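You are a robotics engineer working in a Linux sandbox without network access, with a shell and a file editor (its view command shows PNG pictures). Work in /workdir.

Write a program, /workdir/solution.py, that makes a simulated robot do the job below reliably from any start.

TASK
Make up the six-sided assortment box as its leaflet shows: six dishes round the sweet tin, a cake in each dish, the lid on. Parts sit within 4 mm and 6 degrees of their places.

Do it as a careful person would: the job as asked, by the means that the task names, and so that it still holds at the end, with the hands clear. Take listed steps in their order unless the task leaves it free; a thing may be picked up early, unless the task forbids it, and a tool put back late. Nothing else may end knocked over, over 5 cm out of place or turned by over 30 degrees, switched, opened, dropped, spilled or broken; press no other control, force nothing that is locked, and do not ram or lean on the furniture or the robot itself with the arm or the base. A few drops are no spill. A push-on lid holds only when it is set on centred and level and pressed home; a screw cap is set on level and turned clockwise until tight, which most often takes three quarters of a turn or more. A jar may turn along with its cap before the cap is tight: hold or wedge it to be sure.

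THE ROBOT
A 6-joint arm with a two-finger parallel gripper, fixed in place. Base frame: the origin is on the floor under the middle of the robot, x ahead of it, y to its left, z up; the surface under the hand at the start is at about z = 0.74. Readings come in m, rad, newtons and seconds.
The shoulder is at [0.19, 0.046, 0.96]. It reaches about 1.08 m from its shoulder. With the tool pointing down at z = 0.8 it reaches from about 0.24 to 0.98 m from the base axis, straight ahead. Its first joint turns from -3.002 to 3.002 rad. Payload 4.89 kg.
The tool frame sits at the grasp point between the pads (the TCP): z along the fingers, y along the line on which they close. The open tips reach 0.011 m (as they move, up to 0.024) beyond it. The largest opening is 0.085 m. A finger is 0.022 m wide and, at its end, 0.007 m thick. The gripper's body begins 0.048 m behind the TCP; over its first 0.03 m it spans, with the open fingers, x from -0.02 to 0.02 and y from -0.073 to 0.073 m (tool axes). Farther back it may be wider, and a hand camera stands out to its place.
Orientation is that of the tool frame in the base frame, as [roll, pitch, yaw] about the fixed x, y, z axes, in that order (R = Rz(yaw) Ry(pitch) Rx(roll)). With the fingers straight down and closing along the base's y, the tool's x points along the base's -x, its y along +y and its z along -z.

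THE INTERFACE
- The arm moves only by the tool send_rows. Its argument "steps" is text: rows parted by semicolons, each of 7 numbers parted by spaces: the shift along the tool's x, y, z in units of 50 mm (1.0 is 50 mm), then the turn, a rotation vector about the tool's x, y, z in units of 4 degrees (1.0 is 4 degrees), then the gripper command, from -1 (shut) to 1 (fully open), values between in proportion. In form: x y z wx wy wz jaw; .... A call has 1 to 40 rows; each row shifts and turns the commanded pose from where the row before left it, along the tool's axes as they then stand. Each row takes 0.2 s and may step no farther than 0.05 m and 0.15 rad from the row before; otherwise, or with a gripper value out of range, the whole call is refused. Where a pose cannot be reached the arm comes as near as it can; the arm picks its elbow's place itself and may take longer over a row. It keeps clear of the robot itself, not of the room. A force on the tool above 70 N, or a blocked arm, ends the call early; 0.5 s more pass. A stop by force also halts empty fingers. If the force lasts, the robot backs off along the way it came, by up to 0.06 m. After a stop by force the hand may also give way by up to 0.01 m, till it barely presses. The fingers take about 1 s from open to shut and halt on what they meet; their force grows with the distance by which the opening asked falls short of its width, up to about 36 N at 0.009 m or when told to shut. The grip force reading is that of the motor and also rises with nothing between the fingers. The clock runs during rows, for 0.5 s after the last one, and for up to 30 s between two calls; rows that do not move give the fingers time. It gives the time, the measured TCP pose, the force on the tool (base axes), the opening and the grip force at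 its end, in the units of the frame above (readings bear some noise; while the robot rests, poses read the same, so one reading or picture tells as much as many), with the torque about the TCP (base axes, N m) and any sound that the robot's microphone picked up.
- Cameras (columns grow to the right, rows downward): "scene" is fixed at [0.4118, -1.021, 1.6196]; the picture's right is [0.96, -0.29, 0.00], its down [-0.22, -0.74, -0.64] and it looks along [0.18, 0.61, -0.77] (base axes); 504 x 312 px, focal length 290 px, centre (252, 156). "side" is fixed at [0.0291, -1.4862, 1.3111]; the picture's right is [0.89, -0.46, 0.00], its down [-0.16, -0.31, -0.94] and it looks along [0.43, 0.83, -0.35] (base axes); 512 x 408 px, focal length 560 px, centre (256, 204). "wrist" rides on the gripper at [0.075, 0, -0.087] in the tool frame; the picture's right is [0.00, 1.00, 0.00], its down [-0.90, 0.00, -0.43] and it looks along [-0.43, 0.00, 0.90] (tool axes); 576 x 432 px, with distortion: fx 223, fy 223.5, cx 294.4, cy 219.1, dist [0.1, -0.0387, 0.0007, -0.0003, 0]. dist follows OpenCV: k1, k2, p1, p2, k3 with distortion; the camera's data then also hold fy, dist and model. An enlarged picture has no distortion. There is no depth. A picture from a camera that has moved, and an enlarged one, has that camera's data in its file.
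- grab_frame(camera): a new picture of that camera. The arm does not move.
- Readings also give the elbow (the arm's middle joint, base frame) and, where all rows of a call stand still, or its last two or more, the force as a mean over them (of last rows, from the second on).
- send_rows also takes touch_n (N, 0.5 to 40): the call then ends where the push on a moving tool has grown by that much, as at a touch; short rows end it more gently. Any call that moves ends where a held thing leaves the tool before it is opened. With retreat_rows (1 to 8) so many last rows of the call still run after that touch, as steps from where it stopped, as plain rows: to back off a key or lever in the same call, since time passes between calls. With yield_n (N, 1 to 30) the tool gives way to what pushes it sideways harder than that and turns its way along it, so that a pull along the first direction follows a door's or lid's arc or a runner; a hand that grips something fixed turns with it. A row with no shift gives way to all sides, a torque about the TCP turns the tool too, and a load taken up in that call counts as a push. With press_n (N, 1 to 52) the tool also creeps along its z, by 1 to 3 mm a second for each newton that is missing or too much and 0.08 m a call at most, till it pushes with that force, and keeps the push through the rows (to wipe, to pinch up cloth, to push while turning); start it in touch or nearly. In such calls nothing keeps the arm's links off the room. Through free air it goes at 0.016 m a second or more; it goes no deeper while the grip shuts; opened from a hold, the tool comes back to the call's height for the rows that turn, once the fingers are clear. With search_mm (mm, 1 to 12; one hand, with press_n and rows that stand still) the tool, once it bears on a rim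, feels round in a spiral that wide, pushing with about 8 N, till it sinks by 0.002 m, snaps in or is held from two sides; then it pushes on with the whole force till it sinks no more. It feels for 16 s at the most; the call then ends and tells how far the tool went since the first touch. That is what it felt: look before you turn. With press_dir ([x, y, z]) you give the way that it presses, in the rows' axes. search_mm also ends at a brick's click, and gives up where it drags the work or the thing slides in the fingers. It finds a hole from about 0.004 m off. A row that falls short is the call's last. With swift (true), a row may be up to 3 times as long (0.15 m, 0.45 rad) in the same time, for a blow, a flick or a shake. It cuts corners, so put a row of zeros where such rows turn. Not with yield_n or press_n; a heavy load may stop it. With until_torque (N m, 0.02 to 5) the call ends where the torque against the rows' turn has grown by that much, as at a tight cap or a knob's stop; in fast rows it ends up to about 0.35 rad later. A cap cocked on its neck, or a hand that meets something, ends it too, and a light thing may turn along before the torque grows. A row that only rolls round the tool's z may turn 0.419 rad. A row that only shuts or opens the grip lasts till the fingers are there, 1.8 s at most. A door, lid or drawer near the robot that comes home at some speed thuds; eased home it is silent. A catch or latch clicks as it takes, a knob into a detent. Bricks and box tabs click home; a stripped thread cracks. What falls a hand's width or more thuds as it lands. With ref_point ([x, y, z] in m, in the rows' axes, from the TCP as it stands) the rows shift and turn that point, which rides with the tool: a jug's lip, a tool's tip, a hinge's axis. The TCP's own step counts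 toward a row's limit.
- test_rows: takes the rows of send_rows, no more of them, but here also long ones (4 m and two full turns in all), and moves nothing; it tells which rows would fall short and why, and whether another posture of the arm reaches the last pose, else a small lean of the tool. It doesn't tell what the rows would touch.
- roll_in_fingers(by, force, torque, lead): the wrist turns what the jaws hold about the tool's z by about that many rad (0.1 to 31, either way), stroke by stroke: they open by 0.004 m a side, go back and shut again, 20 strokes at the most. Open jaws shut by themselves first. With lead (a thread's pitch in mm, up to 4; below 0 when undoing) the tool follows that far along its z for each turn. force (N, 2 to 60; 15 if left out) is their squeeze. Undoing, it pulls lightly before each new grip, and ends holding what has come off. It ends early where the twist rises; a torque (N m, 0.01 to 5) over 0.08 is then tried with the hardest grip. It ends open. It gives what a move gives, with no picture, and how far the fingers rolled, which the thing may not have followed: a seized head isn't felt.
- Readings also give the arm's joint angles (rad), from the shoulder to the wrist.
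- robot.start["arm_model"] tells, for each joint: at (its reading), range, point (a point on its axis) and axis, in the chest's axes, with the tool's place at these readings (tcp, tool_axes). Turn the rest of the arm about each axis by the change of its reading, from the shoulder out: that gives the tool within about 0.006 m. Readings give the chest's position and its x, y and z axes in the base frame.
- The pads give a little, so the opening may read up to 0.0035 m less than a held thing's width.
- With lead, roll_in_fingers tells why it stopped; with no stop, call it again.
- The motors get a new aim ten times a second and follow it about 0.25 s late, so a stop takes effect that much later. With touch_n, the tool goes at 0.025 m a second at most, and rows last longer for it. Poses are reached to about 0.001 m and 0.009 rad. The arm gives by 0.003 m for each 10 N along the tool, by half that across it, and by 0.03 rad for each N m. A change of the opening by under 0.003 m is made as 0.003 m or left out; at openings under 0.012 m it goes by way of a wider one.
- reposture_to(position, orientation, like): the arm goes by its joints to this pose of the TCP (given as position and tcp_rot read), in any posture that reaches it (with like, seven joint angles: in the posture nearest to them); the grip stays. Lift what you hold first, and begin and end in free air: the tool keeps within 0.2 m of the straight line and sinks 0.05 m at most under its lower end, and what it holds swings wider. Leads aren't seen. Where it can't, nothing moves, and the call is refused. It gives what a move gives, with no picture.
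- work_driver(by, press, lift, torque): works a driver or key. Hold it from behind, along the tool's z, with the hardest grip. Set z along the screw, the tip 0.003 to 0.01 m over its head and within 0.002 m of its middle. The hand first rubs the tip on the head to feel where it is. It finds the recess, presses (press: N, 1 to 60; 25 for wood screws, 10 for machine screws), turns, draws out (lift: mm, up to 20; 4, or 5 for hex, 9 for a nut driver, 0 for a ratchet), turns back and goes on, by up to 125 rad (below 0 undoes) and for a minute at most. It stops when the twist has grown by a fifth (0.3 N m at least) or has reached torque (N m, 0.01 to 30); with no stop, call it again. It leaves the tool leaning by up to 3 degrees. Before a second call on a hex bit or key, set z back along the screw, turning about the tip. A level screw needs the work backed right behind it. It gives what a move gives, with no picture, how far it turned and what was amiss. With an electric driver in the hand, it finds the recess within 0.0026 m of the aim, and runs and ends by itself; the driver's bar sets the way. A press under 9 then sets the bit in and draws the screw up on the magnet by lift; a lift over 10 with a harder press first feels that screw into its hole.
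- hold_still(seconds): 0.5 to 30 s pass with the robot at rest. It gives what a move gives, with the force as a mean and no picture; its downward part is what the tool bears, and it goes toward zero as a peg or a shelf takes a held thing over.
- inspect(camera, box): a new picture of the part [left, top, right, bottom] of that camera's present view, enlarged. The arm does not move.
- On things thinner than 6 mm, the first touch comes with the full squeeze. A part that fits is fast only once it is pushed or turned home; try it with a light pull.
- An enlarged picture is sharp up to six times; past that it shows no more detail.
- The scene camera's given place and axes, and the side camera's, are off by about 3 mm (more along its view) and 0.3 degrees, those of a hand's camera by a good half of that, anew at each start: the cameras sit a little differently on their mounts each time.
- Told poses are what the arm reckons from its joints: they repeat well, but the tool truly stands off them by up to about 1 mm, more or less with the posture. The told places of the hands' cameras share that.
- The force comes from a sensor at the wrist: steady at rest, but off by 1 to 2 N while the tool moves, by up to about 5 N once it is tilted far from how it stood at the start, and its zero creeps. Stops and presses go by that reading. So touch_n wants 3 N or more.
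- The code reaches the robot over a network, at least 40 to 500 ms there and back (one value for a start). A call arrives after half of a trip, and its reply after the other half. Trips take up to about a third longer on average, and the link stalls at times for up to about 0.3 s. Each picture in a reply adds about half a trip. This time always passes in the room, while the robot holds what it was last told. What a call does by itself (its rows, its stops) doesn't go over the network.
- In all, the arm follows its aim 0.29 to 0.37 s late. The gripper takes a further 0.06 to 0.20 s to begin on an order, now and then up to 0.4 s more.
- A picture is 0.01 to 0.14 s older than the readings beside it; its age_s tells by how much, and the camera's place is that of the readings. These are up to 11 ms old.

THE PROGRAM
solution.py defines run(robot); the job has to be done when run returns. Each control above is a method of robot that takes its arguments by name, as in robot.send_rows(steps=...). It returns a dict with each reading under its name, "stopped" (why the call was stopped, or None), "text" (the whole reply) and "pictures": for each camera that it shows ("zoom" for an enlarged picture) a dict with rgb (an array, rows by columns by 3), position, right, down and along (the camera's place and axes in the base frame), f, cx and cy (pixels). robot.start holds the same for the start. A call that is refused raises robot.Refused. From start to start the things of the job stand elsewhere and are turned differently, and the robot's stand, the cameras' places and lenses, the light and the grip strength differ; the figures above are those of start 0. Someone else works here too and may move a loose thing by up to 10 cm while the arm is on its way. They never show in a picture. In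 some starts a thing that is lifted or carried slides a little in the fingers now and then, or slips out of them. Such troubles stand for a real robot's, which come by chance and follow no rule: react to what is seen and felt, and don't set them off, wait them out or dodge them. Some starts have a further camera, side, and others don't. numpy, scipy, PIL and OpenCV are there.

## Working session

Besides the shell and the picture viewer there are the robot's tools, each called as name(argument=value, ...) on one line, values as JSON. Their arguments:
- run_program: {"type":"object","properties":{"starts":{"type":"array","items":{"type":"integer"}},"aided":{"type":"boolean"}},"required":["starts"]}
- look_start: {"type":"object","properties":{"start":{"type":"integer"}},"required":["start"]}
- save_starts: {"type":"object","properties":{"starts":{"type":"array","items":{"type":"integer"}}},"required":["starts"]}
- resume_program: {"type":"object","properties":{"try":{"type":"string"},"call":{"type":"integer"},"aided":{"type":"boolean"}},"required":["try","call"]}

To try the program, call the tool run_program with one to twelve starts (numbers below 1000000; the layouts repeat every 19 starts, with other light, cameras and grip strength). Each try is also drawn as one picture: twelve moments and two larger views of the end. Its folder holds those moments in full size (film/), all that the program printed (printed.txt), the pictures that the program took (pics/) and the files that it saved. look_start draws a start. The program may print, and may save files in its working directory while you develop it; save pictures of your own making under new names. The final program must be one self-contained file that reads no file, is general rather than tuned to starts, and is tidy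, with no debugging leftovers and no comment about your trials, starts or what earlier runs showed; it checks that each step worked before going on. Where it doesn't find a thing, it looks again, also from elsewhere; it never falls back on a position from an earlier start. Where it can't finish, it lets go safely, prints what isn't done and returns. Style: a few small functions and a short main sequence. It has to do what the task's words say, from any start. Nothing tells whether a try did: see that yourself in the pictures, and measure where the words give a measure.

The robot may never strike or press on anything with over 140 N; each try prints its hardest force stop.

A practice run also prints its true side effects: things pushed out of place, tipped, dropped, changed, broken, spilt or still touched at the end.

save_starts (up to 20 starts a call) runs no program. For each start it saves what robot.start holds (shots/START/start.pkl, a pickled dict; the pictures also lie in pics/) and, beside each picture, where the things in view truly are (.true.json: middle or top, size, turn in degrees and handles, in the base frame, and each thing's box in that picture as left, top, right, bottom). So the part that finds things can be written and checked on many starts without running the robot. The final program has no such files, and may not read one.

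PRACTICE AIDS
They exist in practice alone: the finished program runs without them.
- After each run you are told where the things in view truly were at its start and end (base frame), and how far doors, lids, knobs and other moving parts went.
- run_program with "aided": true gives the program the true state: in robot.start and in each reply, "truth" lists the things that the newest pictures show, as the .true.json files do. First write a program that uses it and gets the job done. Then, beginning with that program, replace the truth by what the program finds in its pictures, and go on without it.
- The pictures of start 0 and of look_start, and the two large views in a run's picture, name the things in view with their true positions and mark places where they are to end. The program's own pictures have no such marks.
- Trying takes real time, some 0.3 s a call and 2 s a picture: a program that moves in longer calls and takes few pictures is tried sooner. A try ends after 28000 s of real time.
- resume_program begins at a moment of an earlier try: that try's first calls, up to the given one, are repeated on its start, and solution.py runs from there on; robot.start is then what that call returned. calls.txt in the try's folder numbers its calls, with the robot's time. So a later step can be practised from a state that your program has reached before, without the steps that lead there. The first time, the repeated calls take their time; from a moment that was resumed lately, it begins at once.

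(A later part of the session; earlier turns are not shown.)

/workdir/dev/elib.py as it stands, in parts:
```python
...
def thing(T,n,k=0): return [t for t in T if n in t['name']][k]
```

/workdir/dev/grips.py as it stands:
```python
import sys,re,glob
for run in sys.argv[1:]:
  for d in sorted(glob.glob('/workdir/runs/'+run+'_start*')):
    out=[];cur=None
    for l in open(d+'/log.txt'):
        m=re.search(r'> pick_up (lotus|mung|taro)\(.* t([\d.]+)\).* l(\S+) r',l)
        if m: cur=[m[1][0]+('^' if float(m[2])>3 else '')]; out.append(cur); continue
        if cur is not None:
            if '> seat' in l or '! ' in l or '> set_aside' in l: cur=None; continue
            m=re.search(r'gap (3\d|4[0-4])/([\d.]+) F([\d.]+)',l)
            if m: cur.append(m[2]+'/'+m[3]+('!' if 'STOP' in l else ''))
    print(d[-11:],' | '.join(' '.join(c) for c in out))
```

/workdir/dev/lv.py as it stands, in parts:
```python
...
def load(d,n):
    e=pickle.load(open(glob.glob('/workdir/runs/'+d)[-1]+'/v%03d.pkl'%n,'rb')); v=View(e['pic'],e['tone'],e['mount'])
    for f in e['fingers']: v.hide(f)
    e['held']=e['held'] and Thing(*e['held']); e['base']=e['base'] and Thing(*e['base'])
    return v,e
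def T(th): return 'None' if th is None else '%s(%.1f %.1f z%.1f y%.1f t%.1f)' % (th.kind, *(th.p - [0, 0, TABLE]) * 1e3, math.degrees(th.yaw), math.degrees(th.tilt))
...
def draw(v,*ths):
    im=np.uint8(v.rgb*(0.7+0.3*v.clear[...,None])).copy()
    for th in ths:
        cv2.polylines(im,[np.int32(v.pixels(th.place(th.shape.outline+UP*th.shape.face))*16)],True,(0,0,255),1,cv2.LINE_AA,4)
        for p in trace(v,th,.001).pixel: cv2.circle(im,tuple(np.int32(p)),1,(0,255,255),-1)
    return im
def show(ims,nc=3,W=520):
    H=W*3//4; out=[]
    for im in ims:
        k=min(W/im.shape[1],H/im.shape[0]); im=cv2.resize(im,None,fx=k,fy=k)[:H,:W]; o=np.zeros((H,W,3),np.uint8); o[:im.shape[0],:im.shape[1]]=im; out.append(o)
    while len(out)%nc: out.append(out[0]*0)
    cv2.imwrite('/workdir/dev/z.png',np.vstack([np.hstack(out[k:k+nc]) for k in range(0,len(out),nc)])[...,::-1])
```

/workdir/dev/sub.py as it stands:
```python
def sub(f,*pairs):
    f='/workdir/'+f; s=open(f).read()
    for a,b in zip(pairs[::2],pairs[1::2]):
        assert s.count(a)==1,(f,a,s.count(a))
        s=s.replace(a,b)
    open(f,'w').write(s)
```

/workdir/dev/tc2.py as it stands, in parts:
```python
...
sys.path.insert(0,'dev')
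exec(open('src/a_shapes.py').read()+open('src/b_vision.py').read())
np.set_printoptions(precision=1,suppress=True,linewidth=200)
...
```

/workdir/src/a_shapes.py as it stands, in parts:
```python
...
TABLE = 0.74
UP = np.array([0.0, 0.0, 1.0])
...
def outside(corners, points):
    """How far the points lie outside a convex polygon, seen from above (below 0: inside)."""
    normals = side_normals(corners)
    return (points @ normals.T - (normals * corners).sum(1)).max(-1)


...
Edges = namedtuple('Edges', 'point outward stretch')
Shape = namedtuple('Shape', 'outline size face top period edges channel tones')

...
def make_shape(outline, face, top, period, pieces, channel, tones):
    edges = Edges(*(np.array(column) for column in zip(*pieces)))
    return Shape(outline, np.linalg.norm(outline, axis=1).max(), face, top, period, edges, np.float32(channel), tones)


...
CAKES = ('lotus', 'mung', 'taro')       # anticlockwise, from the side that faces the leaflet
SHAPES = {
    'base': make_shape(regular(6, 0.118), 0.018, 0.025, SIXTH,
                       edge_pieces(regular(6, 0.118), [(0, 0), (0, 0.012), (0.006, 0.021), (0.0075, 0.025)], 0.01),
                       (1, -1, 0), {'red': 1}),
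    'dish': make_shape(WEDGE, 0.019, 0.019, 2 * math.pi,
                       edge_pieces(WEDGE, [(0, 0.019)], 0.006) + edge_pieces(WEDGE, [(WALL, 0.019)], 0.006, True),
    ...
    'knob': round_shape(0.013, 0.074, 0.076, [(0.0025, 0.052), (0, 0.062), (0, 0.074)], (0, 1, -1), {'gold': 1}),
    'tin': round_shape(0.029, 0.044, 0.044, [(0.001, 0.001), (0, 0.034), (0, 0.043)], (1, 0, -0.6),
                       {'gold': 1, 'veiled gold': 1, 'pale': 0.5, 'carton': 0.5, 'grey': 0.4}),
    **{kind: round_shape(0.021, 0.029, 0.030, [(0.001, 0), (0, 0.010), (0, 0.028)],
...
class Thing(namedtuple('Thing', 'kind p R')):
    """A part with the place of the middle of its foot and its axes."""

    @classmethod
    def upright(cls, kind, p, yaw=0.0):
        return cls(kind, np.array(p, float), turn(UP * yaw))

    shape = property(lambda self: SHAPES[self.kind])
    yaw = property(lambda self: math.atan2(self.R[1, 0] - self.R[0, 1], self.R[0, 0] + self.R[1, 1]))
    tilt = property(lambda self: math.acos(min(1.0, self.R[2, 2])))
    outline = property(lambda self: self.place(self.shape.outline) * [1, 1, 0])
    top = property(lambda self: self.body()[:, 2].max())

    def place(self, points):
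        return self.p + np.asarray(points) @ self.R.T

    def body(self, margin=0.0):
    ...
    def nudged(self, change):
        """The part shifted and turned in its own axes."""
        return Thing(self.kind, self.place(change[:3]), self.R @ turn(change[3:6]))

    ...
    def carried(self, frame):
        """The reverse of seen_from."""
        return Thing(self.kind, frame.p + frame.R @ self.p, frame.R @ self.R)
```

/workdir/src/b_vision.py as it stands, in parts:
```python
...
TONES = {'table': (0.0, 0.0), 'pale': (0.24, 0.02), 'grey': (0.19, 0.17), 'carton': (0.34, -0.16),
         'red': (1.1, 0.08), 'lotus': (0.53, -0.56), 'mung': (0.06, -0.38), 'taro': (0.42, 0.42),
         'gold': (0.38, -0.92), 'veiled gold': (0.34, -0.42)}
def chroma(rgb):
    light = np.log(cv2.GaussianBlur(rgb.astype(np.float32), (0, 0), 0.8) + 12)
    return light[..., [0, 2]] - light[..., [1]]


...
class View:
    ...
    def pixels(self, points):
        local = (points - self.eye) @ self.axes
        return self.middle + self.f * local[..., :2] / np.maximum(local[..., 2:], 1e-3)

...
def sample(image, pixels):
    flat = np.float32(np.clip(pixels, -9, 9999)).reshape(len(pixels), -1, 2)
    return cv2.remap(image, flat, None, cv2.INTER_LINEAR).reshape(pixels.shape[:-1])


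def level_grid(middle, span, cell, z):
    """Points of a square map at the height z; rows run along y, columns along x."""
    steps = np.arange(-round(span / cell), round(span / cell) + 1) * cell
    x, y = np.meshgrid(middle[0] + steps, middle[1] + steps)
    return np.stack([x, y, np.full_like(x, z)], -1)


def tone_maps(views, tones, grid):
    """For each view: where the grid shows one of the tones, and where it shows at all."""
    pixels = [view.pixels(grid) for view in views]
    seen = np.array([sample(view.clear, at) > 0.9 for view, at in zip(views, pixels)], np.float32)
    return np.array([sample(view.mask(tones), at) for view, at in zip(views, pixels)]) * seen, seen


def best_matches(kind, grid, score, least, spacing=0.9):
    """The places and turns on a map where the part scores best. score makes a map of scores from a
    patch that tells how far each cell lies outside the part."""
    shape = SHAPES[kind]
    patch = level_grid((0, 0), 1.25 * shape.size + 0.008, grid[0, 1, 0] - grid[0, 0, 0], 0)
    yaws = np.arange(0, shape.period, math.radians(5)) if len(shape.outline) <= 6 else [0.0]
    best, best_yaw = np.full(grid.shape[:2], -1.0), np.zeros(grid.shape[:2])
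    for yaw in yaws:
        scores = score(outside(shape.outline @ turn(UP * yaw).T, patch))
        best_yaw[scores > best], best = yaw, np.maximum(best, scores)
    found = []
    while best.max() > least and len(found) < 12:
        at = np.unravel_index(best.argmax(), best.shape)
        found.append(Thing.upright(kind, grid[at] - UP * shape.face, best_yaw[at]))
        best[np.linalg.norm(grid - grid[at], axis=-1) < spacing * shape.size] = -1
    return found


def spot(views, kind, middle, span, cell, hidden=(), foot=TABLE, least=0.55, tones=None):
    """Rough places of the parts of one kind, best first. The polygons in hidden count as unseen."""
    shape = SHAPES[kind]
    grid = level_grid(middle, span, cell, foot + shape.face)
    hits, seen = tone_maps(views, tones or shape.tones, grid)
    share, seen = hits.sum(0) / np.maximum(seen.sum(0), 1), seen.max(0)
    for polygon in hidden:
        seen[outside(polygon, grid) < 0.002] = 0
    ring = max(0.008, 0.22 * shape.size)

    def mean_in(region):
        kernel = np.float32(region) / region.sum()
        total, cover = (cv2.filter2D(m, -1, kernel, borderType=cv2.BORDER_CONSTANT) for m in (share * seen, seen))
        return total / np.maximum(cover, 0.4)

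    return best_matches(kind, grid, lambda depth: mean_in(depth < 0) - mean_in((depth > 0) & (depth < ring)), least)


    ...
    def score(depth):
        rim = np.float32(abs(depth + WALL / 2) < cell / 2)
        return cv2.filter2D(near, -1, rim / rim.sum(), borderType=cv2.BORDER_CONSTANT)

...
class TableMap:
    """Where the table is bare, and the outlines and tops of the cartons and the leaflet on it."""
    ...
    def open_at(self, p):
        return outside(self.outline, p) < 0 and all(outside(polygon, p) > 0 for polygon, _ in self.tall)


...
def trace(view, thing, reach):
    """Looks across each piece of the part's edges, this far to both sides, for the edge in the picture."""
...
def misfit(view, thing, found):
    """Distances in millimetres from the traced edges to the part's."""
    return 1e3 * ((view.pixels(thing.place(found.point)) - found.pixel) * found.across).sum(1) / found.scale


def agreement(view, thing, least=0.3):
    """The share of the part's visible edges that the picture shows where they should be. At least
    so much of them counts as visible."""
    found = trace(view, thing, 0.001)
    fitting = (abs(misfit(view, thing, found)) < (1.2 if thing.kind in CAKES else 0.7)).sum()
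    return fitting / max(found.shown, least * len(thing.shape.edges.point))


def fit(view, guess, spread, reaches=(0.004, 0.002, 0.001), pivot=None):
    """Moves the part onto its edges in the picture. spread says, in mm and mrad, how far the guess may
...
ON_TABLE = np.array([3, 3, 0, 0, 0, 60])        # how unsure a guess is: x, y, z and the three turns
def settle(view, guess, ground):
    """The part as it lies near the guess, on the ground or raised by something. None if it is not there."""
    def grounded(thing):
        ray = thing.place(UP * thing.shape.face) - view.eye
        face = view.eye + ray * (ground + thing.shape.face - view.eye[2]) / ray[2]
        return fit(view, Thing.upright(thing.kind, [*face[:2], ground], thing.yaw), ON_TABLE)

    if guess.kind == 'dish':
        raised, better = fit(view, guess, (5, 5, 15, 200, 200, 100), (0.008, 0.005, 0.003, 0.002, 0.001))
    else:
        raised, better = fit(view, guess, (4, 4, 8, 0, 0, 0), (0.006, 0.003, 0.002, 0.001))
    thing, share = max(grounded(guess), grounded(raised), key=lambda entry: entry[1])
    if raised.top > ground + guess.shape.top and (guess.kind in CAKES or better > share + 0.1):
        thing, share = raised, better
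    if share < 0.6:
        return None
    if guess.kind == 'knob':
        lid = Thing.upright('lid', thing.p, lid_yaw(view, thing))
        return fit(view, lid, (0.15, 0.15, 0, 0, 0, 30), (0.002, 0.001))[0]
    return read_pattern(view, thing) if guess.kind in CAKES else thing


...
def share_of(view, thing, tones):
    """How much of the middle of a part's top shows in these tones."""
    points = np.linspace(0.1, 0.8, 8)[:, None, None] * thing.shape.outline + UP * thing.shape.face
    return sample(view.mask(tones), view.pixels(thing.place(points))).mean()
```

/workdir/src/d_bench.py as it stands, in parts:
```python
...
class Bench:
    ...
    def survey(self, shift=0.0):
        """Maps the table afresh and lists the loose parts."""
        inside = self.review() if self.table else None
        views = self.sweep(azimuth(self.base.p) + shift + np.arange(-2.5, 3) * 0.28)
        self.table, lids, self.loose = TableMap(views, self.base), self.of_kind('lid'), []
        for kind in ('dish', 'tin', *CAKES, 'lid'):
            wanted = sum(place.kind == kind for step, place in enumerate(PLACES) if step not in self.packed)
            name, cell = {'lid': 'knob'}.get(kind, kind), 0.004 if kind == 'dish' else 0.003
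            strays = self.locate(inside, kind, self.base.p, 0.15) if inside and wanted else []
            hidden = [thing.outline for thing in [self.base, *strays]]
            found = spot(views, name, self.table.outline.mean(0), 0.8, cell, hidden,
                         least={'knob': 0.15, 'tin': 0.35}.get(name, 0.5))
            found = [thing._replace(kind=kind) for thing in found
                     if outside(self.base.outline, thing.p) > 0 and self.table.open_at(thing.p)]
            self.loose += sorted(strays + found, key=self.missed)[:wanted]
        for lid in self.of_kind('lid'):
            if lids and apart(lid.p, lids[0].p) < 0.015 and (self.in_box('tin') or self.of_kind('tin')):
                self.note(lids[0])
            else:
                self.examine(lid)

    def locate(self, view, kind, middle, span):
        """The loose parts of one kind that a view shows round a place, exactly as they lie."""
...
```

```bash
cd /workdir && cat > dev/l.sh <<'E'
#!/bin/bash
# l.sh run 'from' 'to' [all]   (first range only, at most N lines)
f=$(ls -d /workdir/runs/$1 | tail -1)/log.txt
awk -v a="$2" -v b="$3" '!on && $0~a {on=1; print; next} on {print} on && $0~b {exit}' $f | if [ -z "$4" ]; then grep -vE "^ *[0-9.]+ +(text|send [0-9]+ .*\] +$)|cpu 0.[01]$|> (lower|roomiest|let_go|check|plan)|locate.*None|review (dish|lotus|mung|taro).*t0.0\) [01]" ; else grep -v " text "; fi | sed 's/  */ /g; s/the commanded pose is now the measured one//; s/{.touch_n.: 4.0}/T/' | cut -c1-${W:-170} | head -${N:-45}
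E
cat > solution.py <<'E'
import random
def run(robot):
    random.seed(1)
    def go(gaps, rz=0):
        r = robot.send_rows(steps='; '.join(f'0 0 0 0 0 {rz/len(gaps)} {2*g/85-1:.4f}' for g in gaps))
        return '%.1f/%.1f%s' % (r['finger_gap']*1e3, r['finger_force'], '!' if r['stopped'] else '')
    plans = {'41': [[41]], '40': [[40]], '45-42-39': [[45],[42],[39]], '43-40': [[43],[40]]}
    for name, plan in plans.items():
        out = []
        for k in range(8):
            out.append(' '.join([go(g) for g in plan][-1:] + [go(plan[-1][-1:])]))
            go([56]); go([56,56], 1.7 if (k // 4) % 2 else -1.3)
        print(name, ' | '.join(out))
E
```

```text
(no output)
```

resume_program(try="019_start25", call=210)

```text
start 25: the program ran to its end; ended at 656 s after 152 calls; force stops 0; side effects: none; picture: runs/020_start25/film.png
truly, at the start (base frame, m): assortment box base middle [0.768, -0.329, 0.752], turned -87.0 degrees; wedge dish middle [0.455, -0.205, 0.749], turned -179.0 degrees; wedge dish middle [0.614, 0.078, 0.749], turned 96.0 degrees; wedge dish middle [0.708, -0.085, 0.749], turned -172.0 degrees; wedge dish middle [0.74, 0.049, 0.749], turned -87.0 degrees; wedge dish middle [0.398, -0.074, 0.749], turned -82.0 degrees; wedge dish middle [1.017, -0.003, 0.749], turned -103.0 degrees; lotus cake middle [0.587, -0.364, 0.761], turned -98.0 degrees; mung bean cake middle [0.54, -0.463, 0.759], turned 75.0 degrees; taro cake middle [0.491, -0.318, 0.755], turned -124.0 degrees; lotus cake middle [0.483, -0.75, 0.755], turned 176.0 degrees; mung bean cake middle [0.479, -0.393, 0.755], turned -71.0 degrees; taro cake middle [0.451, -0.647, 0.755], turned 104.0 degrees; round sweet tin middle [0.71, -0.749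, 0.762], turned -56.0 degrees; assortment box lid middle [0.78, -0.585, 0.778], turned -60.0 degrees; flat sweet carton middle [0.74, 0.27, 0.785], turned 0.0 degrees
truly, at the end (base frame, m): assortment box base middle [0.768, -0.329, 0.752], turned -88.0 degrees; wedge dish middle [0.732, -0.269, 0.754], turned 32.0 degrees; wedge dish middle [0.735, -0.39, 0.754], turned 152.0 degrees; wedge dish middle [0.838, -0.327, 0.754], turned -88.0 degrees; wedge dish middle [0.801, -0.267, 0.754], turned -28.0 degrees; wedge dish middle [0.698, -0.331, 0.754], turned 92.0 degrees; wedge dish middle [0.806, -0.388, 0.754], turned -148.0 degrees; lotus cake middle [0.59, -0.363, 0.761], turned -99.0 degrees; mung bean cake middle [0.54, -0.463, 0.759], turned 75.0 degrees; taro cake middle [0.491, -0.318, 0.755], turned -124.0 degrees; lotus cake middle [0.483, -0.75, 0.755], turned 176.0 degrees; mung bean cake middle [0.479, -0.393, 0.755], turned -71.0 degrees; taro cake middle [0.451, -0.647, 0.755], turned 104.0 degrees; round sweet tin middle [0.768, -0.329, 0.767], turned -57.0 degrees; assortment box lid middle [0.78, -0.585, 0.778], turned -60.0 degrees; cake board middle [0.582, -0.51, 0.743], turned -90.0 degrees
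41 41.5/0.1! 41.8/1.0 | 41.2/0.8 41.2/0.6 | 41.8/0.4! 41.5/0.8 | 41.2/1.3 41.2/0.9 | 41.5/1.0! 41.2/0.5 | 41.8/0.3! 41.8/0.6 | 41.2/0.7 41.2/1.1 | 41.2/0.1! 41.5/0.5
40 40.3/1.7 40.3/1.9 | 40.9/0.9 40.9/0.8 | 39.7/2.1 39.7/1.9 | 40.3/1.7 40.3/1.6 | 36.0/13.9 41.5/0.7! | 40.9/1.9 40.9/1.2 | 39.7/2.5 39.7/1.1 | 40.3/1.6 40.3/1.5
45-42-39 41.5/1.3! 39.7/2.0 | 41.5/4.5! 39.7/2.2 | 48.4/0.0! 39.7/1.8 | 39.1/2.3 39.1/1.9 | 40.9/1.0! 39.7/1.6 | 43.1/1.2! 39.7/1.9 | 38.7/2.6 38.7/2.4 | 39.1/2.0 39.1/2.4
43-40 40.3/0.7 40.3/1.4 | 48.4/0.3! 40.3/1.6 | 39.7/2.0 39.7/2.1 | 40.3/1.4 40.3/1.1 | 40.9/0.8 40.9/0.8 | 40.0/1.8 40.3/1.4 | 41.2/0.9! 41.2/1.2 | 40.3/1.1 40.3/1.1
```

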